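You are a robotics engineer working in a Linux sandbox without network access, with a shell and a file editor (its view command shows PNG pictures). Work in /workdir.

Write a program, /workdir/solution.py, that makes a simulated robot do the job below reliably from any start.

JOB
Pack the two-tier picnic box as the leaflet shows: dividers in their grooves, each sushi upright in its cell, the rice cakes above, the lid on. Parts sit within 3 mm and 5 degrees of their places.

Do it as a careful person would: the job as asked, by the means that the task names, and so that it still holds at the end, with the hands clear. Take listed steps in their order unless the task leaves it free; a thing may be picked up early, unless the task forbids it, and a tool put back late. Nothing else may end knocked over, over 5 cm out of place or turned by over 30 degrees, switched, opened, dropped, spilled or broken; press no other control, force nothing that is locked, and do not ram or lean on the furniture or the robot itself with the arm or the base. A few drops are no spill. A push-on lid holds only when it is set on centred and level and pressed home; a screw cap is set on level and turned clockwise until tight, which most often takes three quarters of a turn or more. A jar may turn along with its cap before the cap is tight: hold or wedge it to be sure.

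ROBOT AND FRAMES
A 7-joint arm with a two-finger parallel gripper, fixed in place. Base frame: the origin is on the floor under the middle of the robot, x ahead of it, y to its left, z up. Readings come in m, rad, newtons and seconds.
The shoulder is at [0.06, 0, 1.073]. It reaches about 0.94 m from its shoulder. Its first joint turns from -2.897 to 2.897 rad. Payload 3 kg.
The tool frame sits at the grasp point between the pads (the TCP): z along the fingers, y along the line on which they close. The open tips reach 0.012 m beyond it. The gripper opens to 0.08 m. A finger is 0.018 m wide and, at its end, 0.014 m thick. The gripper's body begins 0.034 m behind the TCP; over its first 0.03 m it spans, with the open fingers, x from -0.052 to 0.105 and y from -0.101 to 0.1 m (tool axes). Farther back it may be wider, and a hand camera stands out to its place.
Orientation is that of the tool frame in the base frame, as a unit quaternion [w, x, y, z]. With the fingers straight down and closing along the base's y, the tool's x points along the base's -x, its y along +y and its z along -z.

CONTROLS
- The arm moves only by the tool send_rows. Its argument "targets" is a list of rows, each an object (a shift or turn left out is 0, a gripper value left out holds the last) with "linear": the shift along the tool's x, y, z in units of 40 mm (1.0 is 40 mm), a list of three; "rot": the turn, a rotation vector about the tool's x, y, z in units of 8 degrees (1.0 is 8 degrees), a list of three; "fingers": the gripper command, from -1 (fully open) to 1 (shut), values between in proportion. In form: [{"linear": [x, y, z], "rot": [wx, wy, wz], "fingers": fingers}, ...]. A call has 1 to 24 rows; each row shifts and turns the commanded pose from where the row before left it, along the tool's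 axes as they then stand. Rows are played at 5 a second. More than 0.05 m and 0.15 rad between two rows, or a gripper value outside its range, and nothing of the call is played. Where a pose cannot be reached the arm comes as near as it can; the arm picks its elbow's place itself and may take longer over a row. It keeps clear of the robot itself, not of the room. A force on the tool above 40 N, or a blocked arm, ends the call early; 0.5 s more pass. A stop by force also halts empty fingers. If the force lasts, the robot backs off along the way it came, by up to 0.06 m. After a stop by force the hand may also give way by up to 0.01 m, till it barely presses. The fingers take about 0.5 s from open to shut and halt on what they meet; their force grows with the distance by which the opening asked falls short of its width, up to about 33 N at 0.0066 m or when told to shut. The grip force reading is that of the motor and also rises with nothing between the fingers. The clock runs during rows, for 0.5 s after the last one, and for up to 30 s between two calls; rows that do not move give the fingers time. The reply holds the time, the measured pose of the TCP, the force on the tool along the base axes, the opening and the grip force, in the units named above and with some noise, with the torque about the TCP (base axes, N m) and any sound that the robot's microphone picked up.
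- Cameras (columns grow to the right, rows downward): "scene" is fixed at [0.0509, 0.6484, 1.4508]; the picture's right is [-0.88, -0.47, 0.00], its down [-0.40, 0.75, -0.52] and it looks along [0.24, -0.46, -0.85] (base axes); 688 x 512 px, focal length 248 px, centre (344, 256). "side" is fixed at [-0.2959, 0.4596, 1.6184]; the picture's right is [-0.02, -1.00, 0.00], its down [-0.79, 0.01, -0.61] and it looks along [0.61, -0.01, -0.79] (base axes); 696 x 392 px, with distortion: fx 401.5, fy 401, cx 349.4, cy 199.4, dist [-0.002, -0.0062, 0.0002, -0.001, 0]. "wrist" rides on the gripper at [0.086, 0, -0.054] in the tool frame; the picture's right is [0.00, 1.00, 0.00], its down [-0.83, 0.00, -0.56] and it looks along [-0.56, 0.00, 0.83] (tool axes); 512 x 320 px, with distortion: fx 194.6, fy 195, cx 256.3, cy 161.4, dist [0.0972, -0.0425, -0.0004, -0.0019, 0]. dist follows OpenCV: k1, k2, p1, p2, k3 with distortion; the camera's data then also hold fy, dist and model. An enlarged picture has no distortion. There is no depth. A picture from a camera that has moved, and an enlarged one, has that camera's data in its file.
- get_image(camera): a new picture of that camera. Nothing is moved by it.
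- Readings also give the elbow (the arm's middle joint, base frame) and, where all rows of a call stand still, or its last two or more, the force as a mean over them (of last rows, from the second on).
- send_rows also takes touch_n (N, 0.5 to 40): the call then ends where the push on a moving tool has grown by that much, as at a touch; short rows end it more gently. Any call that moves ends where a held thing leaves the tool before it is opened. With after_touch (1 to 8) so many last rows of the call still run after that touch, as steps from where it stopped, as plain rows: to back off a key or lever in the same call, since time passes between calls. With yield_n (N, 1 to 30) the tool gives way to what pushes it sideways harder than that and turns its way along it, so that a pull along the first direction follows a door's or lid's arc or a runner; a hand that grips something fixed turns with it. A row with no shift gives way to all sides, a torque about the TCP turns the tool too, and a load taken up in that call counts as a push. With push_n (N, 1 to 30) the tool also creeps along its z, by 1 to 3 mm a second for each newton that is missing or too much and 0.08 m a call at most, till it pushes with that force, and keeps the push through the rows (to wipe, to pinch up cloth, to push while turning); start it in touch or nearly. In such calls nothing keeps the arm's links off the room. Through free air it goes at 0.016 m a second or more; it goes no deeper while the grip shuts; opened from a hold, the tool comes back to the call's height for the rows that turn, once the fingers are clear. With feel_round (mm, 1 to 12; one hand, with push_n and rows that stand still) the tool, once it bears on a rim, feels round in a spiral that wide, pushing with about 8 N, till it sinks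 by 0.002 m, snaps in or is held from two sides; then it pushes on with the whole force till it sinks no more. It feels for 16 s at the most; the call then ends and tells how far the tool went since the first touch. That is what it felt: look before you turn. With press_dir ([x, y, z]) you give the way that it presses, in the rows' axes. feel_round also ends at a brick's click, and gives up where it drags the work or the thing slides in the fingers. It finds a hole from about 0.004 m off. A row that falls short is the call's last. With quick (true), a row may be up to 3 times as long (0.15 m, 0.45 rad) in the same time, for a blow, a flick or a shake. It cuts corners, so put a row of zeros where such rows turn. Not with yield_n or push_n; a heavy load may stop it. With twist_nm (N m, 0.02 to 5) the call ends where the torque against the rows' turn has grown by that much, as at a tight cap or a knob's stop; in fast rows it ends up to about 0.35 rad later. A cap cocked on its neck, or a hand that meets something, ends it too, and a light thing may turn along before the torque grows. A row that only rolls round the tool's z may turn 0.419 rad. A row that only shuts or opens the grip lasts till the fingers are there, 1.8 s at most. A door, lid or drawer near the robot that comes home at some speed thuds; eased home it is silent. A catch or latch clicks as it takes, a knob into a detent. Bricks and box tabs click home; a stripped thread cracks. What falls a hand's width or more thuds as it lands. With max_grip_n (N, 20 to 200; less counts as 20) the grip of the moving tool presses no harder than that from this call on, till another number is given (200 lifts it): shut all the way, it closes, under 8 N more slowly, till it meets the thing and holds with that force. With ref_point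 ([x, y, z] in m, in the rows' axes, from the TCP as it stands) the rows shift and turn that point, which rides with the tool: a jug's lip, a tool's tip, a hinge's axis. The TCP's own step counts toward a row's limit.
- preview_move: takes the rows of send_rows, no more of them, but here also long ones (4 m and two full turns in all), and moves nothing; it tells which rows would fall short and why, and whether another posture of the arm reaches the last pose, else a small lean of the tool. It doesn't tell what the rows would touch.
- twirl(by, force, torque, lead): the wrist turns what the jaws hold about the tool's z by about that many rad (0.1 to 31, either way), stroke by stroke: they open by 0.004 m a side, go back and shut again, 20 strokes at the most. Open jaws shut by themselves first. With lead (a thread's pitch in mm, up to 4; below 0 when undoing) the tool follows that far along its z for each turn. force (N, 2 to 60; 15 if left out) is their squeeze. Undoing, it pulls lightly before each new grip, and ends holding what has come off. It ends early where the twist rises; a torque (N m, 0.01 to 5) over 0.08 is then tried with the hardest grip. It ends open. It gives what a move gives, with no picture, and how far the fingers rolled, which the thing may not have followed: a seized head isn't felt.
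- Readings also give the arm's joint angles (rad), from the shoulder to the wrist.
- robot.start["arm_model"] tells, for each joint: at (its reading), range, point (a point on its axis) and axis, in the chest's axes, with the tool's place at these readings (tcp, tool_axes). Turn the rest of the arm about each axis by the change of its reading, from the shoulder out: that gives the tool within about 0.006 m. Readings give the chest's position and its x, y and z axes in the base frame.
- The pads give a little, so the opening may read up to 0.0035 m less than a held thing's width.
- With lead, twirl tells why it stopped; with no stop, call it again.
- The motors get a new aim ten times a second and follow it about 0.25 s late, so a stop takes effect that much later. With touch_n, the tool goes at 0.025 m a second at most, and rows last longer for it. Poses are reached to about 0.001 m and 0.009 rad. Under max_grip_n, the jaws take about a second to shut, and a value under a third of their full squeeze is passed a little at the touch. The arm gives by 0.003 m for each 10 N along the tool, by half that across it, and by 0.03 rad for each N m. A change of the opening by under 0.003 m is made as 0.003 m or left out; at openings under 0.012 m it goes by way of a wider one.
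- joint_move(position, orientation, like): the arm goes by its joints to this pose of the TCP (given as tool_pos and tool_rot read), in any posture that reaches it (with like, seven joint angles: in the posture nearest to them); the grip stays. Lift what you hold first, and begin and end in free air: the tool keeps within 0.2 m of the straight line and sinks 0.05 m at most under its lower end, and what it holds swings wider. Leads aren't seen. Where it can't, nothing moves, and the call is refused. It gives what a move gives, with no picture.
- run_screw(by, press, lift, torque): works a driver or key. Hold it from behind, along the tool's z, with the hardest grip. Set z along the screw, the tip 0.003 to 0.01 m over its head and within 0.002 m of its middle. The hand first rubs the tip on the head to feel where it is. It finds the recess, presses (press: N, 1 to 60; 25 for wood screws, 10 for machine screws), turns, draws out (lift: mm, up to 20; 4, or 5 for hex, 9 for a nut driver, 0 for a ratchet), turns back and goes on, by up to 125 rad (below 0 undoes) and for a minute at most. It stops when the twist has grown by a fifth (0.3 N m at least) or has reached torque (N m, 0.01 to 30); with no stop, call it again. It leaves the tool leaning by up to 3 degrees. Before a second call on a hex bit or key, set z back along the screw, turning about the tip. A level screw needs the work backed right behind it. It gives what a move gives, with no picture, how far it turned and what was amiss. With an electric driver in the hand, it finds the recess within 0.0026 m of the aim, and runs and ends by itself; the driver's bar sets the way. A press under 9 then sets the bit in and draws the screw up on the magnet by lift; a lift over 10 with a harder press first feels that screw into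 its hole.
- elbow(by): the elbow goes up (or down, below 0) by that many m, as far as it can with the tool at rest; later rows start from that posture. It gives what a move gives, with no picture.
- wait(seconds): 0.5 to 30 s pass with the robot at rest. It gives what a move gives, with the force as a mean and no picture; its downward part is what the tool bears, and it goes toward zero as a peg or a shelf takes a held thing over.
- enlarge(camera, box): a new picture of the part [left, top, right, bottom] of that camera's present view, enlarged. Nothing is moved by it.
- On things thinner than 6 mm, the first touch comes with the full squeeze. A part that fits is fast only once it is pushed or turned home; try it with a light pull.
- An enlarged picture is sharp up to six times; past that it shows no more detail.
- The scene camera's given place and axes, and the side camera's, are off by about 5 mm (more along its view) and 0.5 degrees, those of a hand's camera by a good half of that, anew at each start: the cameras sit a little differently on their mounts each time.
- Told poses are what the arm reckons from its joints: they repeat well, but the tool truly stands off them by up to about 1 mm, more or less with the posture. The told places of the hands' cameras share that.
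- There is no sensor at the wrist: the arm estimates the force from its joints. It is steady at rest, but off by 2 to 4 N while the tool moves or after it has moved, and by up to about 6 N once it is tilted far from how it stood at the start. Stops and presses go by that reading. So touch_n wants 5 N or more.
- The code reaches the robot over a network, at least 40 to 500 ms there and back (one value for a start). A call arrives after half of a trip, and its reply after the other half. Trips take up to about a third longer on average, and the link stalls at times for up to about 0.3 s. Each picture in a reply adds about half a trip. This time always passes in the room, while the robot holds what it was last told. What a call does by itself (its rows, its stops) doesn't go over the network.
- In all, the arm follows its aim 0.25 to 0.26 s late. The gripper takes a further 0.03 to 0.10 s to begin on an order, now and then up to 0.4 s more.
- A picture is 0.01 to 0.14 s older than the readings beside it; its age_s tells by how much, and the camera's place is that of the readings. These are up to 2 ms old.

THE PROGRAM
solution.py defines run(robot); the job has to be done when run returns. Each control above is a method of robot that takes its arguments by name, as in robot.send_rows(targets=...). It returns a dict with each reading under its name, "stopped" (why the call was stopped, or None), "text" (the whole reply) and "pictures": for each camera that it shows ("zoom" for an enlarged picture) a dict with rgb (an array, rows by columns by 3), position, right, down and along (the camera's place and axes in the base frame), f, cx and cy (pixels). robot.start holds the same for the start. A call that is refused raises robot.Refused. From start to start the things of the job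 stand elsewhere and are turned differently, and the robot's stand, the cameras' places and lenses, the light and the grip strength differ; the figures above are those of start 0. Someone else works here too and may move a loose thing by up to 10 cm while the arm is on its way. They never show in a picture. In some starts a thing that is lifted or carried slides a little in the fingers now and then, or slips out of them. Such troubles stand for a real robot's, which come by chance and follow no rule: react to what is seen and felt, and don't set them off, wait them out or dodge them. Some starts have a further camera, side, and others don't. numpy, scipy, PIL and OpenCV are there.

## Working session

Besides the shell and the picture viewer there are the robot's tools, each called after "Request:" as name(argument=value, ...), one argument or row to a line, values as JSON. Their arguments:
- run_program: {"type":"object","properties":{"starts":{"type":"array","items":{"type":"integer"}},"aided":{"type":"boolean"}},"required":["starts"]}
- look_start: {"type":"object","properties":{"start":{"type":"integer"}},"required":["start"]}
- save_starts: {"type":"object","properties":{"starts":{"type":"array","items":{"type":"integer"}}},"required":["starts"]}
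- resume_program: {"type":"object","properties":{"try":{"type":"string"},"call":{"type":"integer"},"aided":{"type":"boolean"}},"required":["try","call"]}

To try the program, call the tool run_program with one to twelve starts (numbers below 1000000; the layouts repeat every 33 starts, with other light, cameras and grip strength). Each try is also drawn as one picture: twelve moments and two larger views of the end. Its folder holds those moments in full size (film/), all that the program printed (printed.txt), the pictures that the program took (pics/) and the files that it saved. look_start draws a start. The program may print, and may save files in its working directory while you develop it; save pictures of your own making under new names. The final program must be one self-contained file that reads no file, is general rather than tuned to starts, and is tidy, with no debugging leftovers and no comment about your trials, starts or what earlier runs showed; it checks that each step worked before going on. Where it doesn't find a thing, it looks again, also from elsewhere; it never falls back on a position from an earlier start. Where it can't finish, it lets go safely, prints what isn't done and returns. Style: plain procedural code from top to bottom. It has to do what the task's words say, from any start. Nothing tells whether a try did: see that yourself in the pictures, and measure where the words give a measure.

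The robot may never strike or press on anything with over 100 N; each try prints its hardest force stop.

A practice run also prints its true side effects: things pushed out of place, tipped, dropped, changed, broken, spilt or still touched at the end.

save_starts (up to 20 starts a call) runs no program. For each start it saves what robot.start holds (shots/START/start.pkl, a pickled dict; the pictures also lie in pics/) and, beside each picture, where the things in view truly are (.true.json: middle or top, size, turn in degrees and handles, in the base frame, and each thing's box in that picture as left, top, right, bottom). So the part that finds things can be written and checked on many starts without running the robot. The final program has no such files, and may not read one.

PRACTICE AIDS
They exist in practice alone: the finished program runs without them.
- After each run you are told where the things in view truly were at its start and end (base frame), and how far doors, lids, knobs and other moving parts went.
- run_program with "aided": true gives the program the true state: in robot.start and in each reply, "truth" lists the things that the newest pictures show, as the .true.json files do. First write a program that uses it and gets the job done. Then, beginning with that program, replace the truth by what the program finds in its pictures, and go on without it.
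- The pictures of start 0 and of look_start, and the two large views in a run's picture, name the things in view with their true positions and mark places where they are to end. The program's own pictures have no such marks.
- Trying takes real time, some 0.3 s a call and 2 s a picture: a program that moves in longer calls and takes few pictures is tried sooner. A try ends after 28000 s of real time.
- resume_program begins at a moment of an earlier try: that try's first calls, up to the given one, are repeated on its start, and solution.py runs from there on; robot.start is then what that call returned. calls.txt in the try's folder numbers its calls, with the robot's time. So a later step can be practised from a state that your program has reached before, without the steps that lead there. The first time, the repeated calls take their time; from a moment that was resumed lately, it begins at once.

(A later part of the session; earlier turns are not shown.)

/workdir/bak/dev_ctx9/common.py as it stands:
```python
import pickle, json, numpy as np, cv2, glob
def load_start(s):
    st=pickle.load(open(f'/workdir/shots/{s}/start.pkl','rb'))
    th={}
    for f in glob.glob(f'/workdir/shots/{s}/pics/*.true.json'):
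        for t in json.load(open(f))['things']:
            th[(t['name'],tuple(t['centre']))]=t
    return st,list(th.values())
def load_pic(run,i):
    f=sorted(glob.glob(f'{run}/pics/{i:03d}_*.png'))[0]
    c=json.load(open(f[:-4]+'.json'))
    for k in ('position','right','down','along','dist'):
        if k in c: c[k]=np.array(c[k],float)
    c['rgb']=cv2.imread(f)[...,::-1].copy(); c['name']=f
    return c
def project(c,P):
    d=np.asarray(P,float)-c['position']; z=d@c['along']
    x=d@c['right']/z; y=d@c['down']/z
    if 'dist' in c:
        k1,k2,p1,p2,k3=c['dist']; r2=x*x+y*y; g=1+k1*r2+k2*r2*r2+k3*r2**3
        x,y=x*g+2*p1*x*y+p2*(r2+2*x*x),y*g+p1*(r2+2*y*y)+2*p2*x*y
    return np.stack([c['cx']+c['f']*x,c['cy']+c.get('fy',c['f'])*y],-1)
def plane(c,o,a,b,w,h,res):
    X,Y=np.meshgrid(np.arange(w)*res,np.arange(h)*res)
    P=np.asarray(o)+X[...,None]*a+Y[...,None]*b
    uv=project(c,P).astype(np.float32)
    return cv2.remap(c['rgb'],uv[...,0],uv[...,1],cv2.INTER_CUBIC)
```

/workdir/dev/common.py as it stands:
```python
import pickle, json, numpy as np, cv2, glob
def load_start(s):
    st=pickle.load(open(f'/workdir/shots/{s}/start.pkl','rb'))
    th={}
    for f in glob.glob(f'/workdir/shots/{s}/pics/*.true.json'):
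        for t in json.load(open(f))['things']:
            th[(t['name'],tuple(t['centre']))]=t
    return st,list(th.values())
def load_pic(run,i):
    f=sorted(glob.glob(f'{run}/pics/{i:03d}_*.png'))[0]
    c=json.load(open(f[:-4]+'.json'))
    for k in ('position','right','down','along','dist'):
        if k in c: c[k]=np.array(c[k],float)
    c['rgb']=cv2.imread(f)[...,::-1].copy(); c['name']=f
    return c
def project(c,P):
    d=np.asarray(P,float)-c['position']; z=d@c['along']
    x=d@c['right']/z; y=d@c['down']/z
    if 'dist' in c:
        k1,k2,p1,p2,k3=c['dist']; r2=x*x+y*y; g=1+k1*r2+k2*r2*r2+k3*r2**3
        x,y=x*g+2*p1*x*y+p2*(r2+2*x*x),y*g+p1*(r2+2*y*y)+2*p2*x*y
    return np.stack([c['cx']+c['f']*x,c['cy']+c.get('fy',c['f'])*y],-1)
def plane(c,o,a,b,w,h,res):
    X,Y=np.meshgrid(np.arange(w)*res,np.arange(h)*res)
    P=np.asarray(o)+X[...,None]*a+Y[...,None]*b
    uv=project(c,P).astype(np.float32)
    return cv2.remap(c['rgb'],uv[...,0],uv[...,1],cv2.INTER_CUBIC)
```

```bash
cd /workdir; sed -n 306,330p dev/p7.py; cat dev/p3.py; cat dev/x16.py; cat dev/dbg.py
```

```text
        tool = nudged(set_pose(target), [0, aside * (kind not in FOOD), 0, 0, 0, 0])
        above = within_reach(raised(tool, now.tool[2, 3] - tool[2, 3] - 5 * MM))
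        if kind in FOOD:
            stopped = follow(line(now.tool, above, 0.01) + line(above, tool, 0.005), touch_n=8) or settle(tool, 0.3 * MM)
            seated = miss(tool)[0] < 2 * MM
        else:
            settle(above)
            stopped = (follow(line(now.tool, raised(tool, 6 * MM), 0.003), touch_n=10)
                       or follow(line(now.tool, raised(tool, -8 * MM), 0.0015), touch_n=10))
            slack = 2.5 * MM if kind in BOX else 5 * MM if target.host is None else 8 * MM
            seated = stopped and now.tool[2, 3] - tool[2, 3] < slack
        if seated:
            let_go()
            offset = inverse(target_place(target)) @ thing.place
            relocate(thing, target_place(target) if kind not in FOOD else raised(thing.place, -offset[2, 3]))
            thing.host, thing.astray = target.host, False
            return
        rise(above[2, 3] + 5 * MM - now.tool[2, 3])
        check_grip()
        if kind in DIVIDER_LENGTH and target.host is not None:
            square_up()
    raise Trouble(f'the {kind} piece does not go into its place')


def stances(grip):


# ---------------------------------------------------------------- the tiers

TIER_HALF, TIER_INNER_HALF = np.array([95, 83]) * MM, np.array([90, 78]) * MM
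TIER_RED_HALF = np.array([90.7, 78.95]) * MM
TIER_HEIGHT, TIER_RED_TOP, TIER_FLOOR, TIER_PITCH = 50 * MM, 49.5 * MM, 8 * MM, 47 * MM
RIB_TOP, LONG_GROOVE, SHORT_GROOVE = 32 * MM, 26 * MM, 30 * MM
LEVEL = np.array([30 * MM, 30 * MM, 30 * MM, 0, 0, 20 * DEG])


def tier_edges(eye):
    return rectangle(TIER_RED_HALF, TIER_RED_TOP, 'redness')


def spot_tiers(picture):
    """Rough poses of open tiers: red level rectangles, their distance told by their size."""
    origin, places = camera(picture)[:3, 3], []
    mask = cv2.morphologyEx((likeness(picture, 'red') > 0.5).astype(np.uint8), cv2.MORPH_OPEN, np.ones((3, 3)))
    for outline, whole in blobs(picture, mask, 300):
        flat = (onto_level(picture, outline, origin[2] - 1) - origin)[:, :2].astype(np.float32)
        middle, sides, angle = cv2.minAreaRect(flat)
        scale = np.sqrt(4 * TIER_RED_HALF.prod() / (sides[0] * sides[1]))
        filled = cv2.contourArea(flat) / (sides[0] * sides[1])
        if filled > 0.85 and 1.04 < max(sides) / min(sides) < 1.28 and scale < 1.1:
            foot = origin + scale * np.r_[middle, -1] - TIER_RED_TOP * UP
            place = pose(foot, spin(angle * DEG + (sides[1] > sides[0]) * np.pi / 2))
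            place, share = fit([picture], tier_edges, place, LEVEL, np.array([8, 4, 2]) * MM * max(1, scale / 0.3))
            if share > 0.7:
                places.append(place)
    return places


def grooves(picture, place):
    """Above zero where the walls of a tier show the lower tier's grooves rather than the upper's."""
    eye, contrasts = apply(inverse(place), camera(picture)[:3, 3]), {True: [], False: []}
    for axis, side in ((0, 1), (0, -1), (1, 1), (1, -1)):
        if side * eye[axis] < TIER_INNER_HALF[axis] - 0.04:
            for along in np.array([-1, 0, 1]) * (LONG_GROOVE, SHORT_GROOVE)[axis]:
                points = np.full((25, 3), 24 * MM)
                points[:, axis] = side * (TIER_INNER_HALF[axis] - MM)
                points[:, 1 - axis] = along + np.linspace(-9, 9, 25) * MM
                points = apply(place, points)
                if in_view(picture, points).all():
                    shade = np.log(sample(picture.rgb[..., 0], project(picture, points)[0]) + 0.05)
                    contrasts[bool(along)].append(np.ptp(shade - gaussian_filter1d(shade, 6)))
    return np.mean(contrasts[True] or [0]) - np.mean(contrasts[False] or [0])


# ---------------------------------------------------------------- the lid, the dividers and the leaflet

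LID_TOP, HANDLE_TOP = 10 * MM, 28 * MM
HANDLE_HALF = np.array([30, 7]) * MM
DIVIDER_LENGTH = {'long': 179 * MM, 'short': 155 * MM, 'plain': 155 * MM}
DIVIDER_HEIGHT, DIVIDER_THICKNESS, RACK_FLOOR = 23.6 * MM, 3.5 * MM, 4 * MM
LEAFLET_SIZE = np.array([420, 297]) * MM


def slab(half, low, high):
    return corners([*-np.asarray(half), low], [*half, high])


def bevelled(half, low, high, cut):
    return np.vstack([slab(half, low, high - cut), slab(half - cut, low, high)])


def lid_edges(eye):
    return [silhouette(bevelled(TIER_HALF - 0.5 * MM, 4.7 * MM, LID_TOP, 2.2 * MM), eye, 'darkness', 4 * MM),
            silhouette(bevelled(HANDLE_HALF, 10.7 * MM, HANDLE_TOP, 1.5 * MM), eye, 'redness', 1.5 * MM)]


def spot_lids(picture, foot):
    """Poses of lids that stand at this height: a red handle on a dark plate."""
    places = []
    for outline, whole in blobs(picture, likeness(picture, 'red') > 0.5, 25):
        flat = onto_level(picture, outline, foot + 21 * MM)[:, :2].astype(np.float32)
        middle, sides, angle = cv2.minAreaRect(flat)
        if whole and 45 * MM < max(sides) < 90 * MM and 8 * MM < min(sides) < 45 * MM:
            start = pose([*middle, foot], spin(angle * DEG + (sides[1] > sides[0]) * np.pi / 2))
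            if sample(likeness(picture, 'black'), project(picture, apply(start, circle(0.05, LID_TOP)[0]))[0]).mean() > 0.4:
                tries = [fit([picture], lid_edges, nudged(start, [0, 0, 0, 0, 0, twist * DEG]), LEVEL * [1, 1, 0, 1, 1, 1],
                             np.array([14, 8, 4, 2]) * MM) for twist in (0, -12, 12)]
                place, share = max(tries, key=lambda result: result[1])
                if share > 0.6:
                    places.append(place)
    return places


def divider_body(kind):
    half, cut = DIVIDER_LENGTH[kind] / 2, 2 * MM
    return np.vstack([slab([half, DIVIDER_THICKNESS / 2], cut, DIVIDER_HEIGHT - cut),
                      slab([half - cut, DIVIDER_THICKNESS / 2], 0, DIVIDER_HEIGHT)])


def divider_model(kind):
    return lambda eye: [silhouette(divider_body(kind), eye, 'yellowness', 1.2 * MM)]


def spot_rack(picture):
    """The middle and direction of the largest group of golden strips, with its area; or None."""
    step, height = 2 * MM, now.table + 22 * MM
    grid = np.mgrid[-0.45:0.45:step, -0.45:0.45:step].transpose(1, 2, 0) + picture.tool[:2, 3]
    spots = project(picture, np.dstack([grid, np.full(grid.shape[:2], height)]))[0]
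    gold = sample(likeness(picture, 'gold') * (picture.hsv[..., 1] > 0.48) * picture.open_view, spots)
    groups = cv2.morphologyEx((gold > 0.5).astype(np.uint8), cv2.MORPH_CLOSE, np.ones((11, 11)))
    best = None
    for outline in cv2.findContours(groups, cv2.RETR_EXTERNAL, cv2.CHAIN_APPROX_NONE)[0]:
        inside = cv2.drawContours(np.zeros_like(groups), [outline], 0, 1, -1) > 0
        area, sides = inside.sum() * step ** 2, np.array(cv2.minAreaRect(outline)[1]) * step
        if area > 0.002 and 0.13 < sides.max() < 0.28:
            across = np.gradient(cv2.GaussianBlur(gold, (0, 0), 1))
            stripes = (across[0] + 1j * across[1])[inside] ** 2
            merit = abs(stripes.sum())
            if merit > 0.4 * np.abs(stripes).sum() and (best is None or merit > best[0]):
                best = merit, pose([*grid[inside].mean(0), now.table + RACK_FLOOR], spin(np.angle(stripes.sum()) / 2 + np.pi / 2))
    return best


def yellow_at(picture, place, x, y, z):
    """How yellow a picture is at points given in a pose's frame."""
    points = apply(place, np.stack(np.broadcast_arrays(x, y, z), -1))
    return sample(likeness(picture, 'yellowness'), project(picture, points)[0])


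def spot_dividers(picture, rack):
    """The dividers that stand side by side around this pose, as (long or short, pose)."""
    steps, found = np.arange(-120, 121) * MM, []
    tops = yellow_at(picture, rack, steps, steps[:, None], DIVIDER_HEIGHT)
    across = gaussian_filter1d(np.median(tops[:, 70:-70], 1), 1.5)
    for row in find_peaks(across, distance=18, prominence=0.3 * np.ptp(across))[0]:
        along = tops[row - 1:row + 2].max(0)
        golden = label(binary_closing(along > 0.6 * np.median(along[70:-70]), np.ones(9)))[0]
        strip = steps[golden == golden[len(steps) // 2]]
        kind = min(('long', 'short'), key=lambda kind: abs(DIVIDER_LENGTH[kind] - np.ptp(strip)))
        place, share = fit([picture], divider_model(kind), nudged(rack, [strip.mean(), steps[row], 0, 0, 0, 0]),
                           [10 * MM, 10 * MM, 0, 0, 0, 5 * DEG], np.array([5, 3, 1.5]) * MM)
        if share > 0.4 and abs(DIVIDER_LENGTH[kind] - np.ptp(strip)) < 10 * MM:
            found.append((kind, place))
    return found


def notches(picture, place, kind):
    """From 0 to about 1: how plainly a divider's side shows the notches that one of this kind has."""
    along, height = (SHORT_GROOVE, DIVIDER_HEIGHT - 5 * MM) if kind == 'long' else (LONG_GROOVE, 5 * MM)
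    face = np.sign(apply(inverse(place), camera(picture)[:3, 3])[1]) * DIVIDER_THICKNESS / 2
    shade = yellow_at(picture, place, np.array([-1, 1]) * (along + np.arange(-9, 10)[:, None] * MM), face, height)
    return 1 - np.mean(shade[5:-5].min(0) / np.maximum(np.median(shade, 0), 0.05))


def spot_leaflet(pictures):
    """Points all over the leaflet, from the print that several pictures share; or None."""
    finder, marks, points = cv2.SIFT_create(contrastThreshold=0.02), [], []
    for picture in pictures:
        grey = np.clip(picture.rgb.mean(2) * 150, 0, 255).astype(np.uint8)
        keys, looks = finder.detectAndCompute(grey, picture.open_view)
        if len(keys) > 2:
            marks.append((camera(picture)[:3, 3], rays(picture, [key.pt for key in keys]), looks))
    for (a, ways_a, looks_a), (b, ways_b, looks_b) in combinations(marks, 2):
        for first, second in cv2.BFMatcher().knnMatch(looks_a, looks_b, k=2):
            way_a, way_b = ways_a[first.queryIdx], ways_b[first.trainIdx]
            if first.distance < 0.85 * second.distance and way_a @ way_b < 0.99:
                s, t = np.linalg.lstsq(np.column_stack([way_a, -way_b]), b - a, rcond=None)[0]
                point = a + s * way_a
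                if length(point - b - t * way_b) < 3 * MM and 0.1 < s < 0.7 and 0.02 < point[2] - now.table < 0.3:
                    points.append(point)
    points, best, chance = np.array(points), [], np.random.default_rng(0)
    for _ in range(600 if len(points) > 10 else 0):
        a, b, c = points[chance.choice(len(points), 3, replace=False)]
        normal = unit(np.cross(b - a, c - a))
        near = points[np.abs((points - a) @ normal) < 3 * MM]
        if 0.2 < abs(normal[2]) < 0.75 and len(near) > len(best):
            best = near
    if len(best) < 12:
        return None
    middle = best.mean(0)
    normal = np.linalg.svd(best - middle)[2][2]
    across = unit(np.cross(UP, normal))
    upward = unit(UP - normal * normal[2])
    foot = middle - upward * (middle[2] - now.table) / upward[2]
    seen = np.clip((best - foot) @ across, -LEAFLET_SIZE[0], LEAFLET_SIZE[0])
    sides = min(seen.max() - LEAFLET_SIZE[0], seen.min()), max(seen.min() + LEAFLET_SIZE[0], seen.max())
    u, v = np.meshgrid(np.arange(*sides, 8 * MM), np.arange(0, LEAFLET_SIZE[1] + 12 * MM, 8 * MM))
    return foot + u.reshape(-1, 1) * across + v.reshape(-1, 1) * upward

def _exp(robot):
    begin(robot); rng = np.random.default_rng(0); out = []
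    def go(a, **k):
        t = _S.t; keep(robot.send_rows(targets=[{'fingers': finger_command(a * MM)}], **k)); out.append((a, now.opening * 1e3, now.squeeze, _S.t - t))
    for a in np.arange(29, 35.1, 0.25): go(48); go(a)
    for a in np.arange(29, 35.1, 0.25): go(80); go(a)
    for a in np.arange(29, 35.1, 0.25): go(a + 5); go(a)
    for a in np.arange(40, 44.1, 0.25): go(58); go(a)
    for d in (0.5, 1, 1.4, 1.6, 2, 2.5, 3, 3.5): go(48); go(36); go(36 - d)
    _pickle.dump(out, open('free.pkl', 'wb'))
_run = _exp


# ======== debug hooks (not part of the final program)
import time as _time, pickle as _pickle, traceback as _tb
np.set_printoptions(precision=1, suppress=True, linewidth=200)
_LOG = open('log.txt', 'w'); _S = SimpleNamespace(t=0, call=0, pic=0, truth=[], depth=0, recs=[], raw=None)
def _log(*a):
    print(f'[{_S.t:6.1f} c{_S.call} p{_S.pic}]' + ' ' * _S.depth, *a, file=_LOG, flush=True)
def _ps(T): return f"{np.round(T[:3,3]*1000,1)} y{np.degrees(bearing(T[:3,0])):.1f} t{np.degrees(angle_between(T[:3,2],UP)):.1f}"
_NAMES = dict(lower='lower', upper='upper', lid='lid', long='long', short='short', plain='plain', tuna='tuna', salmon='salmon', egg='egg', cucumber='cucumber', plum='plum', pink='pink', green='green')
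def _err(kind, place):
    c = apply(place, extent(kind).mean(0)); T = [t for t in _S.truth if _NAMES[kind] in t['name']]
    if not T: return ''
    t = min(T, key=lambda t: length(c - t['centre']))
    if length(c - t['centre']) > 0.15: return ''
    return f"ERR{(c - t['centre']) * 1e3} tilt{t['tilt']}" + ('' if kind in FOOD else f" dyaw{wrap(bearing(place[:3,0]) / DEG - t['yaw'], 180):.1f}")
class _Proxy:
    def __init__(s, r): s._r = r
    def __getattr__(s, n):
        f = getattr(s._r, n)
        if n in ('start', 'Refused'): return f
        def g(**k):
            r = f(**k); _S.call += 1; _S.t = r.get('time_s', _S.t)
            if n in ('get_image', 'enlarge'):
                _S.pic += 1
                if 'truth' in r: _S.truth = r['truth']
            if n in ('elbow', 'joint_move'): _log('POSTURE', n, now.joints, np.array(r['joint angles']))
            if 'out of reach' in r.get('text', ''): n != 'elbow' and _log('SHORT', r['text'].split('out of reach')[1][:130].replace('\n', ' '))
            if r.get('stopped'): _log('STOP', n, len(k.get('targets', [])), {a: b for a, b in k.items() if a != 'targets'}, r['stopped'][:110], 'F', np.array(r['ft_force']))
            for line_ in r.get('text', '').split('\n'):
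                if 'sound' in line_.lower() or 'heard' in line_.lower(): _log('SOUND', line_[:120])
            return r
        return g
def _wrap(name, after=None, before=None):
    f = globals()[name]
    def g(*a, **k):
        if before: _log(name, before(*a, **k))
        _S.depth += 1; t0 = _time.process_time()
        try: r = f(*a, **k)
        except Trouble as e:
            _log(name, 'TROUBLE', e); raise
        finally: _S.depth -= 1
        if after: _log(name, '->', after(r, *a, **k), f'({_time.process_time() - t0:.1f}s)')
        return r
    globals()[name] = g
_develop = develop
def develop(raw, gains, on_hand):
    p = _develop(raw, gains, on_hand); p.raw = raw; p.n = _S.pic; return p
def _rec(tag, pics, **k):
    _S.recs.append(dict(tag=tag, t=_S.t, pics=[dict(raw=p.raw, tool=p.tool, opening=p.opening, view=np.packbits(p.open_view), n=p.n) for p in pics], correction=now.correction, gains=now.gains, table=getattr(now, 'table', 0), truth=_S.truth, **k))
_fit = fit
def fit(pictures, model_, start, spread, reaches, pads=()):
    import sys
    r = _fit(pictures, model_, start, spread, reaches, pads); who = sys._getframe(1).f_code.co_name
    if who in _WATCH:
        L = sys._getframe(1).f_locals; th = L.get('thing') or (now.held if who == 'match_end' and spread[1] == 0 else None) or L.get('tier') or L.get('far')
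        d = inverse(start) @ r[0]
        _log('fit', who, th.kind, f'share {r[1]:.2f} d{d[:3,3]*1e3} r{turn_vector(d[:3,:3])/DEG}', _err(th.kind, r[0]))
        _rec(who, pictures, kind=th.kind, start=start, place=r[0], share=r[1])
    return r
_WATCH = {'match_end', 'check_grip', 'pick', 'track', 'examine', 'calibrate', 'survey', 'inspect', 'refit', 'unmoved'}
def _ff(r, kind, pictures, middle, boxed):
    _rec('food', pictures, kind=kind, start=pose(middle, np.eye(3)), place=r[0], share=r[1], boxed=boxed, things=_things()); return f'{kind} {r[1]:.2f} {_ps(r[0])} {_err(kind, r[0])}'
_wrap('fit_food', _ff)
_wrap('survey', lambda r: f'table {now.table*1e3:.1f} leaflet {len(now.leaflet)} corr {now.correction[:3,3]*1e3} {turn_vector(now.correction[:3,:3])/DEG}\n' + '\n'.join(f'      {t.kind} {_ps(t.place)} d{length((centre(t)-now.shoulder)[:2]):.3f}' for t in now.things))
_wrap('find_dividers', lambda r: [t.kind for t in loose(*DIVIDER_LENGTH)])
_wrap('pack', None, lambda s: f'==================== {s}')
def _gs(g):
    z = g[:3, 2]; return f'lean {np.degrees(angle_between(z, -UP)):.0f} at {g[:3,3]*1e3}'
_wrap('plan', lambda r, *a: f'{r[0]:.1f} ' + (_gs(r[2].tool) + f' worldlean {np.degrees(angle_between((r[1] @ r[2].tool)[:3,2], -UP)):.0f}' if r[2] else ''))
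_wrap('pick', lambda r, *a: f'opening {now.opening*1e3:.1f} squeeze {now.squeeze:.1f}')
_wrap('restage', None, lambda *a: '')
_wrap('square_up', None, lambda *a: ''); _wrap('put_away', None, lambda *a: '')
_wrap('notches', lambda r, *a: round(r, 2))
_wrap('search', lambda r, *a: r)
def _lg():
    _S.j3 = 0
    h = [t for t in things(*TIERS) if t is not now.held]; h = min(h, key=lambda t: length((carried() - t.place)[:3, 3] - 0.02 * UP))
    return f'{now.held.kind} rel {h.kind} {_ps(inverse(h.place) @ carried())} F{now.force} open {now.opening*1e3:.1f} sq {now.squeeze:.1f}'
_wrap('let_go', None, _lg)
_wrap('inspect', lambda r, th, tg: f'{_ps(inverse(target_place(tg)) @ th.place)} share {_S.recs[-1]["share"]:.2f}'); _wrap('drag', None, lambda th, t, s, d: f'{s*1e3} {d*1e3:.1f}'); _wrap('unmoved', lambda r, *a: r); _wrap('close_softly', lambda r, *a: f'{now.opening*1e3:.1f} {now.squeeze:.1f}')
def _things(): return [(t.kind, t.place.copy(), t.astray) for t in now.things]
def _lo(r, th, pictures, point, reach):
    _rec('locate', pictures, kind=th.kind, start=pose(point, np.eye(3)), reach=reach, place=r[0], share=r[1], things=_things()); return f'{th.kind} {r[1]:.2f} {_ps(r[0])} {_err(th.kind, r[0])}'
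def _fr(r, th, pictures):
    _rec('free', pictures, kind=th.kind, start=th.place, place=r[0], share=r[1], things=_things()); return f'{th.kind} {r[1]:.2f} {_ps(r[0])} {_err(th.kind, r[0])}'
def _where(th):
    t = things('lower')[0]; c = apply(inverse(t.place), centre(th)) * 1e3
    return f'{th.kind} t{tilt(th.place) / DEG:.0f} ' + (f'tier{np.round(c).astype(int)}' if np.all(np.abs(c[:2]) < 100) else f'{"box" if over_box(centre(th)) and th.kind not in BOX else "table"} z{c[2]:.0f}')
_wrap('locate', _lo); _wrap('fit_freely', _fr); _wrap('seek', lambda r, th: _where(th)); _wrap('landed', lambda r, th: r)
_wrap('easiest_grip', lambda r, *a: f'{r[1].cost:.1f} hold {r[1].hold*1e3:.1f} {_gs(r[1].tool)} world {_gs(r[0] @ r[1].tool)}' if r[1] else None)
for _n in ('tip_over_handle', 'push_upright', 'lay_flat', 'nudge', 'give_up'): _wrap(_n, None, lambda *a: '')
_wrap('overlap', None); _wrap('advance'); _wrap('drop_held', None, lambda: now.held.kind)
_wrap('travel'); _wrap('set_down'); _wrap('examine')
_run = run
def run(robot):
    t0 = _time.time()
    try: _run(_Proxy(robot))
    except Exception: _log(_tb.format_exc()); print(_tb.format_exc()[-120:])
    _log('END real', round(_time.time() - t0), 'cpu', round(_time.process_time()))
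    _pickle.dump(dict(recs=_S.recs, now={k: v for k, v in vars(now).items() if k in ('shoulder', 'table', 'mount', 'leaflet', 'rails')}), open('recs.pkl', 'wb'))
```

```bash
cd /workdir; cat dev/p2.py; ls; ls runs 2>/dev/null | tail; cat dev/off.py
```

```text
# ---------------------------------------------------------------- pictures

# Ranges of hue (degrees, with the width of their soft ends), saturation and brightness; the table is
# a neutral grey of brightness 1.
COLOURS = {
    'red': ((-4, 13, 5), (0.5, 2), (0.1, 9)),
    'tuna': ((-28, 13, 6), (0.42, 2), (0.1, 9)),
    'crimson': ((-30, 3, 6), (0.42, 2), (0.1, 9)),
    'salmon': ((12, 28, 6), (0.48, 2), (0.25, 9)),
    'egg': ((38.5, 62, 7), (0.57, 2), (0.25, 9)),
    'gold': ((39, 62, 6), (0.34, 2), (0.12, 9)),
    'wood': ((22, 62, 5), (0.22, 2), (0.15, 9)),
    'pink': ((-112, -1, 8), (0.13, 0.56), (0.25, 9)),
    'green': ((66, 140, 12), (0.2, 2), (0.2, 9)),
    'plum': ((-80, -20, 10), (0.24, 2), (0.15, 1.2)),
    'white': ((-200, 400, 1), (-1, 0.22), (0.5, 9)),
    'rice': ((-200, 400, 1), (-1, 0.3), (0.4, 9)),
    'wrap': ((-200, 400, 1), (-1, 0.6), (-1, 0.5)),
    'black': ((-200, 400, 1), (-1, 0.6), (-1, 0.33)),
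}


def balance(raws):
    """Gains that turn the pale table in these pictures into a grey of brightness 1."""
    colours = np.vstack([raw['rgb'][::3, ::3].reshape(-1, 3) for raw in raws]).astype(float)
    most, least = colours.max(1), colours.min(1)
    pale = colours[(most > 60) & (most < 245) & (most - least < 0.36 * most)]
    if len(pale) < 100:
        return np.full(3, 1 / 130)
    return 1 / (np.median(pale / pale.mean(1, keepdims=True), 0) * np.median(pale.mean(1)))


def told_pose(raw):
    axes = np.column_stack([raw['right'], raw['down'], raw['along']])
    return pose(raw['position'], Rotation.from_matrix(axes).as_matrix())


def develop(raw, gains, on_hand):
    rgb = cv2.GaussianBlur((raw['rgb'] * gains).astype(np.float32), (0, 0), 0.7)
    picture = SimpleNamespace(
        rgb=rgb, hsv=cv2.cvtColor(rgb, cv2.COLOR_RGB2HSV), told=told_pose(raw), on_hand=on_hand,
        focal=np.array([raw['f'], raw.get('fy', raw['f'])]), centre=np.array([raw['cx'], raw['cy']]) - 0.5,
        dist=np.array(raw.get('dist', np.zeros(5)), float), size=np.array(rgb.shape[1::-1]),
        tool=now.tool, opening=now.opening, open_view=np.ones(rgb.shape[:2], np.uint8), maps={})
    if on_hand:
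        mask_fingers(picture, now.tool)
    return picture


def mask_fingers(picture, tool):
    for side, (low, high) in product((1, -1), hand_boxes(now.opening)[:4]):
        cover(picture, apply(tool, corners(low, high) * [1, side, 1]), picture.open_view, 0)


def corners(low, high):
    return np.array([[x, y, z] for x in (low[0], high[0]) for y in (low[1], high[1]) for z in (low[2], high[2])])


def camera(picture):
    return picture.told @ now.correction if picture.on_hand else picture.told


def project(picture, points, eye=None):
    """Pixel places and depths of points."""
    local = apply(inverse(camera(picture) if eye is None else eye), points)
    depth = np.maximum(local[..., 2], 1e-3)
    x, y = local[..., 0] / depth, local[..., 1] / depth
    k1, k2, p1, p2, k3 = picture.dist
    r2 = np.minimum(x * x + y * y, 2.6)
    gain = 1 + r2 * (k1 + r2 * (k2 + r2 * k3))
    if p1 or p2:
        x, y = np.clip(x, -3, 3), np.clip(y, -3, 3)
    flat = np.stack([x * gain + 2 * p1 * x * y + p2 * (r2 + 2 * x * x),
                     y * gain + 2 * p2 * x * y + p1 * (r2 + 2 * y * y)], -1)
    return flat * picture.focal + picture.centre, depth


def rays(picture, spots):
    flat = (np.asarray(spots, float).reshape(-1, 1, 2) - picture.centre) / picture.focal
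    flat = cv2.undistortPoints(flat, np.eye(3), picture.dist).reshape(-1, 2)
    return unit(np.c_[flat, np.ones(len(flat))] @ camera(picture)[:3, :3].T)


def onto_level(picture, spots, height):
    """Where the rays through these pixels meet a level plane."""
    origin, ways = camera(picture)[:3, 3], rays(picture, spots)
    return origin + ways * (height - origin[2]) / np.minimum(ways[:, 2:], -0.05)


def cover(picture, points, mask, value):
    """Paint the convex outline of some points into a mask."""
    spots = np.clip(project(picture, points)[0], -4000, 4000)
    cv2.fillConvexPoly(mask, cv2.convexHull(np.round(spots).astype(np.int32)), value)


def sample(image, spots):
    return map_coordinates(image, [spots[..., 1], spots[..., 0]], order=1)


def in_view(picture, points):
    return sample(picture.open_view, project(picture, points)[0]) > 0


def likeness(picture, colour):
    """A map, from 0 to 1, of how well each pixel matches a colour."""
    if colour not in picture.maps:
        if colour == 'redness':
            value = 1.5 * (picture.rgb[..., 0] - picture.rgb[..., 1])
        elif colour == 'yellowness':
            value = 3 * (picture.rgb[..., 1] - picture.rgb[..., 2])
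        elif colour == 'blueness':
            value = 5 * (picture.rgb[..., 2] - picture.rgb[..., 1]) / (picture.rgb[..., 0] + 0.15)
        elif colour == 'paleness':
            value = np.log((picture.rgb[..., 1] + picture.rgb[..., 2] + 0.04) / (picture.rgb[..., 0] + 0.1))
        elif colour == 'darkness':
            value = -0.8 * np.log(picture.hsv[..., 2] + 0.2)
        else:
            hue, saturation, brightness = COLOURS[colour]
            value = 1.0
            for channel, (low, high, soft) in (((picture.hsv[..., 0] + 120) % 360 - 120, hue),
                                               (picture.hsv[..., 1], (*saturation, 0.14)),
                                               (picture.hsv[..., 2], (*brightness, 0.12))):
                value = value * np.clip(np.minimum(channel - low, high - channel) / soft + 0.5, 0, 1)
        picture.maps[colour] = value.astype(np.float32)
    return picture.maps[colour]


def blobs(picture, mask, least=12):
    """Outlines of the patches of a mask, each with whether it is wholly in view."""
    clear = cv2.erode(picture.open_view, np.ones((3, 3), np.uint8), borderValue=0)
    found = cv2.findContours(mask.astype(np.uint8) & picture.open_view, cv2.RETR_EXTERNAL, cv2.CHAIN_APPROX_NONE)[0]
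    return [(c[:, 0], clear[c[:, 0, 1], c[:, 0, 0]].all()) for c in found if cv2.contourArea(c) >= least]


def take(points=None):
    """A wrist picture; with points, enlarged to show just them."""
    box = None
    if points is not None:
        spots = project(now.lens, points, now.tool @ now.mount @ now.correction)[0]
        low, high = np.maximum(spots.min(0), 0), np.minimum(spots.max(0), now.lens.size)
        half = now.lens.size * max(np.max((high - low) / now.lens.size), 1 / 6) / 2
        if np.all(high > low) and half[0] < 0.43 * now.lens.size[0]:
            middle = np.clip((low + high) / 2, half, now.lens.size - half)
            box = np.r_[middle - half, middle + half].astype(int).tolist()
    reply = now.robot.enlarge(camera='wrist', box=box) if box else now.robot.get_image(camera='wrist')
    raw = reply['pictures']['zoom' if box else 'wrist']
    now.tool = told_pose(raw) @ inverse(now.mount)
    return develop(raw, now.gains, True)


# ---------------------------------------------------------------- fitting models to edges

def edge(start, end, colour, spacing=4 * MM):
    """A straight model edge; seen from the camera, the colour lies to its left."""
    start, end = np.asarray(start, float), np.asarray(end, float)
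    count = max(2, round(length(end - start) / spacing))
    shares = (np.arange(count)[:, None] + 0.5) / count
    return start + shares * (end - start), np.tile(unit(end - start), (count, 1)), colour


def circle(radius, height, colour=None, count=40):
    angles = np.arange(count) * 2 * np.pi / count
    c, s = np.cos(angles), np.sin(angles)
    return np.c_[radius * c, radius * s, np.full(count, height)], np.c_[-s, c, 0 * c], colour


def rectangle(half, height, colour, spacing=4 * MM):
    ring = [[half[0] * x, half[1] * y, height] for x, y in ((1, -1), (1, 1), (-1, 1), (-1, -1))]
    return [edge(ring[i - 1], ring[i], colour, spacing) for i in range(4)]


def silhouette(body, eye, colour, spacing=2 * MM):
    """The outline of a convex body, given by points, as seen from the eye."""
    view = turn(shortest_turn(body.mean(0) - eye, UP))
    local = (body - eye) @ view.T
    flat = (local[:, :2] / np.maximum(local[:, 2:], 1e-3)).astype(np.float32)
    ring = body[cv2.convexHull(flat, clockwise=True, returnPoints=False)[:, 0]]
    ring = np.vstack([ring, ring[:1]])
    walked = np.r_[0, np.cumsum(np.linalg.norm(np.diff(ring, axis=0), axis=1))]
    stops = np.arange(spacing / 2, walked[-1], spacing)
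    behind, points, ahead = (np.column_stack([np.interp(stops + step, walked, axis) for axis in ring.T])
                             for step in (-0.2 * MM, 0, 0.2 * MM))
    return points, unit(ahead - behind), colour


def part(edges, chosen):
    return edges[0][chosen], edges[1][chosen], edges[2]


def trace(picture, points, tangents, colour, reach):
    """Search across model edges for where a colour begins.

    Returns the places found, the unit normals, which of them count, and which could be seen at all."""
    spots, depth = project(picture, points)
    along = unit(project(picture, points + 0.2 * MM * tangents)[0] - spots)
    inward = along[:, ::-1] * [1, -1]
    width = np.clip(reach * picture.focal[0] / np.median(depth), 2, 70)
    steps = np.arange(-np.ceil(width) - 3, np.ceil(width) + 3.1, 0.5)
    grid = (spots[:, None, None] + steps[None, :, None, None] * inward[:, None, None]
            + np.array([-1.5, 0, 1.5])[None, None, :, None] * along[:, None, None])
    profile = sample(likeness(picture, colour), grid).mean(2)
    shown = minimum_filter1d(sample(picture.open_view, grid[:, :, 1]), 11, axis=1) > 0
    rise = (gaussian_filter1d(profile, 2.0, axis=1, order=1) * shown)[:, 4:-4]
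    before, peak, after, steps = rise[:, :-2], rise[:, 1:-1], rise[:, 2:], steps[5:-5]
    merit = peak * (peak >= np.maximum(before, after)) * (1 - 0.4 * (steps / width) ** 2)
    best = np.arange(len(points)), merit.argmax(1)
    offset = steps + 0.25 * (before - after) / np.minimum(before - 2 * peak + after, -1e-9)
    good, visible = merit[best] > 0.016, shown[:, len(shown[0]) // 2]
    return spots + np.where(good, offset[best], 0)[:, None] * inward, inward, good & visible, visible


def pad_edges(picture):
    """The outline of the dark finger pads, in the base frame."""
    gap, edges = picture.opening / 2 / MM, []
    for side in (1, -1):
        left, right = sorted([side * (gap + 2), side * (gap + 8)])
        flank = [[8.45, side * (gap + 9.55), -4], [8.45, side * (gap + 9.55), 7]][::side]
        for ends in ([[8.45, right, 9.65], [8.45, left, 9.65]], [[-8.45, left, -5.6], [-8.45, right, -5.6]], flank):
            edges.append(edge(*apply(picture.tool, np.array(ends) * MM), 'darkness', 0.25 * MM))
    return edges


def match_edges(picture, edges, place, reach):
    """Trace a model's edges. Returns the matches, and how many points could be seen at all."""
    matches, possible = [], 0
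    for colour in {colour for points, _, colour in edges if len(points)}:
        points, tangents = (np.vstack([e[i] for e in edges if e[2] == colour]) for i in (0, 1))
        found, inward, good, visible = trace(picture, apply(place, points), tangents @ place[:3, :3].T, colour, reach)
        matches.append((picture, points[good], found[good], inward[good]))
        possible += visible.sum()
    return matches, possible


def fit(pictures, model, start, spread, reaches, pads=()):
    """Move a model from a starting pose till its edges lie on those in the pictures.

    model(eye) lists the edges as seen from a place in the model's own frame; spread says how far each
    of the pose's six numbers may stray. With pictures of the finger pads, the camera's seat on the hand
    is fitted too. Returns the pose and the share of the edges that match."""
    spread = np.maximum(np.r_[spread, [4 * MM] * 3 + [0.6 * DEG] * 3 if pads else []], 1e-7)
    change, correction, share = np.zeros(len(spread)), now.correction, 0.0

    def errors(change):
        place, parts = nudged(start, change), []
        for picture, points, found, inward in matches:
            eye = picture.told @ nudged(correction, change[6:]) if pads else None
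            fixed = any(picture is other for other in pads)
            spots, depth = project(picture, points if fixed else apply(place, points), eye)
            parts.append(np.sum((spots - found) * inward, 1) * depth / picture.focal[0])
        return np.concatenate(parts)

    for reach in reaches:
        place = nudged(start, change)
        traced = [match_edges(picture, model(apply(inverse(place), camera(picture)[:3, 3])), place, reach)
                  for picture in pictures]
        traced += [match_edges(picture, pad_edges(picture), np.eye(4), min(reach, 5 * MM)) for picture in pads]
        matches = [match for found, _ in traced for match in found]
        if sum(len(match[1]) for match in matches) < 8:
            return place, 0.0
        for _ in range(3):
            error = errors(change)
            slopes = np.column_stack([(errors(change + 1e-5 * step) - error) / 1e-5 for step in np.eye(len(change))])
            weights = 1 / (1 + (error / max(reach / 4, 0.3 * MM)) ** 2) / MM ** 2
            change = change - np.linalg.solve(slopes.T @ (weights[:, None] * slopes) + np.diag(spread ** -2),
                                              slopes.T @ (weights * error) + change / spread ** 2)
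        if pads:
            now.correction = nudged(correction, change[6:])
        share = np.sum(np.abs(errors(change)) < max(reaches[-1] / 2, 0.7 * MM)) / sum(count for _, count in traced)
    return nudged(start, change), share
__pycache__
bak
dev
pics
runs
shots
solution.py
start0
tmp
039_start76
039_start77
039_start78
039_start80
039_start81
039_start83
039_start84
039_start85
040_start66
040_start81
# offline loader: from off import *
import glob as _g, pickle, sys, time
exec(compile(''.join(open(f).read() for f in sorted(_g.glob('/workdir/dev/p[0-9]*.py'))),'sol','exec'))
from common import load_start, load_pic
np.set_printoptions(precision=4,suppress=True,linewidth=170)
now.correction=np.eye(4)
def load_cap(run):
    d=pickle.load(open(f'/workdir/runs/{run}/cap.pkl','rb')); now.correction=np.eye(4)
    now.gains=balance([d['log'][0]['pic']]); P=[]
    for l in d['log']:
        now.tool=l['tool']; now.opening=l['opening']; p=develop(l['pic'],now.gains,True); p.tag=l['tag']; P.append(p)
    return P,d['start']['truth'],d
def show(p,k=1):
    im=np.clip(p.rgb[...,::-1]*150,0,255).astype(np.uint8); im[p.open_view==0]//=2
    return cv2.resize(im,None,fx=k,fy=k,interpolation=cv2.INTER_CUBIC)
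def draw(im,p,model,place,k=1,col=(255,255,0)):
    for pts,_,c in model(apply(inverse(place),camera(p)[:3,3])):
        if len(pts):
            for u in project(p,apply(place,pts))[0]:
                if abs(u).max()<3000: cv2.circle(im,tuple(np.round(((u+.5)*k-.5)*16).astype(int)),12,col,-1,cv2.LINE_AA,4)
    return im
def sheet(ims,cols,name='/workdir/tmp/m.png'):
    H=max(i.shape[0] for i in ims); W=max(i.shape[1] for i in ims); ims=[np.pad(i,((0,H-i.shape[0]),(0,W-i.shape[1]),(0,0))) for i in ims]
    while len(ims)%cols: ims.append(ims[0]*0)
    cv2.imwrite(name,np.vstack([np.hstack(ims[i:i+cols]) for i in range(0,len(ims),cols)]))
def ps(T): return f"{np.round(T[:3,3]*1000,1)} yaw {np.degrees(bearing(T[:3,0])):.1f} tilt {np.degrees(angle_between(T[:3,2],UP)):.1f}"

def calib(P,th):
    C=[p for p in P if p.tag=='cal']; F=[p for p in P if p.tag=='fing' and p.opening>.05]
    for p in F: p.open_view[:]=1
    T=pose(np.array(th[0]['centre'])-0.025*UP,spin(th[0]['yaw']*DEG)); now.table=0.74
    return fit(C,tier_edges,T,LEVEL,np.array([8,5,3,2,1,1])*MM,F)
RUNS=[r[14:] for r in sorted(_g.glob('/workdir/runs/008*'))]

def load_recs(run):
    d=pickle.load(open(f'/workdir/runs/{run}/recs.pkl','rb')); vars(now).update(d['now']); return d['recs']
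def pics_of(r):
    now.correction=r['correction']; now.table=r['table']; now.gains=r['gains']; P=[]
    for q in r['pics']:
        now.tool=q['tool']; now.opening=q['opening']; p=develop(q['raw'],r['gains'],True); p.n=q['n']
        p.open_view=np.unpackbits(q['view'])[:p.open_view.size].reshape(p.open_view.shape); P.append(p)
    return P
def caption(im,t): cv2.putText(im,t,(3,14),0,0.45,(0,255,255),1); return im
def err(r,place):
    k=r['kind']; c=apply(place,extent(k).mean(0)); T=[t for t in r['truth'] if k in t['name']]
    if not T: return None
    t=min(T,key=lambda t:length(c-t['centre'])); return (c-t['centre'])*1e3, t
```

```bash
cd /workdir; cat tmp/t41.py; python3 tmp/t41.py 039_start69 039_start71 039_start73 039_start76 2>&1 | cut -c1-220 | head -60
```

```text
import re,sys
for s in sys.argv[1:]:
    L=open(f'/workdir/runs/{s}/log.txt').read().split('\n'); C=[l.split() for l in open(f'/workdir/runs/{s}/calls.txt') if l[0].isdigit()]
    name={int(c[0]):c[3] for c in C if len(c)>3}; T={int(c[0]):float(c[1]) for c in C if len(c)>3}; out=''; stops=set()
    for l in L:
        m=re.search(r'c(\d+) p',l)
        if not m: continue
        c=int(m.group(1))
        if 'pack ==' in l: kind=l.split("'")[1]
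        if 'left the tool' in l: stops.add(c)
        if 'close_softly ->' in l:
            o,f=l.split()[-3:-1]; k=c; marks=''
            while name.get(k)=='wait':
                k-=4; marks=('S' if k in stops else '-')+marks; k-=2
            out+=f"{kind[:2]}{marks}{o}/{f} "
    print(s[-2:],out)
69 tu-31.0/1.2 tuS31.0/1.1 saS30.7/1.3 saS31.0/1.8 plS31.9/1.2 cu-32.4/1.7 cuS32.2/1.3 egS31.9/0.7 egS31.0/1.3 pi-41.3/0.3 pi-41.3/0.6 gr-41.3/0.7 gr-41.3/0.5 
71 tu-31.8/0.9 tuS31.8/0.1 sa-31.6/1.1 sa-32.0/0.1 pl-31.8/1.5 cu-31.8/1.2 cu-31.8/0.7 egS31.6/0.5 egS31.6/0.5 pi-41.1/0.6 pi-41.3/1.1 gr-41.3/0.7 gr-41.3/1.2 
73 tuS32.0/0.3 tu-30.6/1.9 saS30.7/1.1 saS31.4/0.6 pl-30.6/1.5 cuS31.7/0.9 cu-30.2/1.2 eg-30.6/1.9 eg--30.7/0.9 piS40.3/1.2 pi-41.3/1.0 gr-41.3/0.5 gr-41.3/1.0 
76 tu-32.9/2.3 tu-31.9/1.0 tu-31.9/0.7 saS30.8/1.4 saS31.5/1.0 pl-31.9/0.8 cu-31.4/0.4 cuS32.1/1.0 eg-31.9/0.5 eg-31.7/0.6 pi-41.2/0.9 pi-41.2/1.1 gr-41.4/1.0 gr-41.2/1.2 
```

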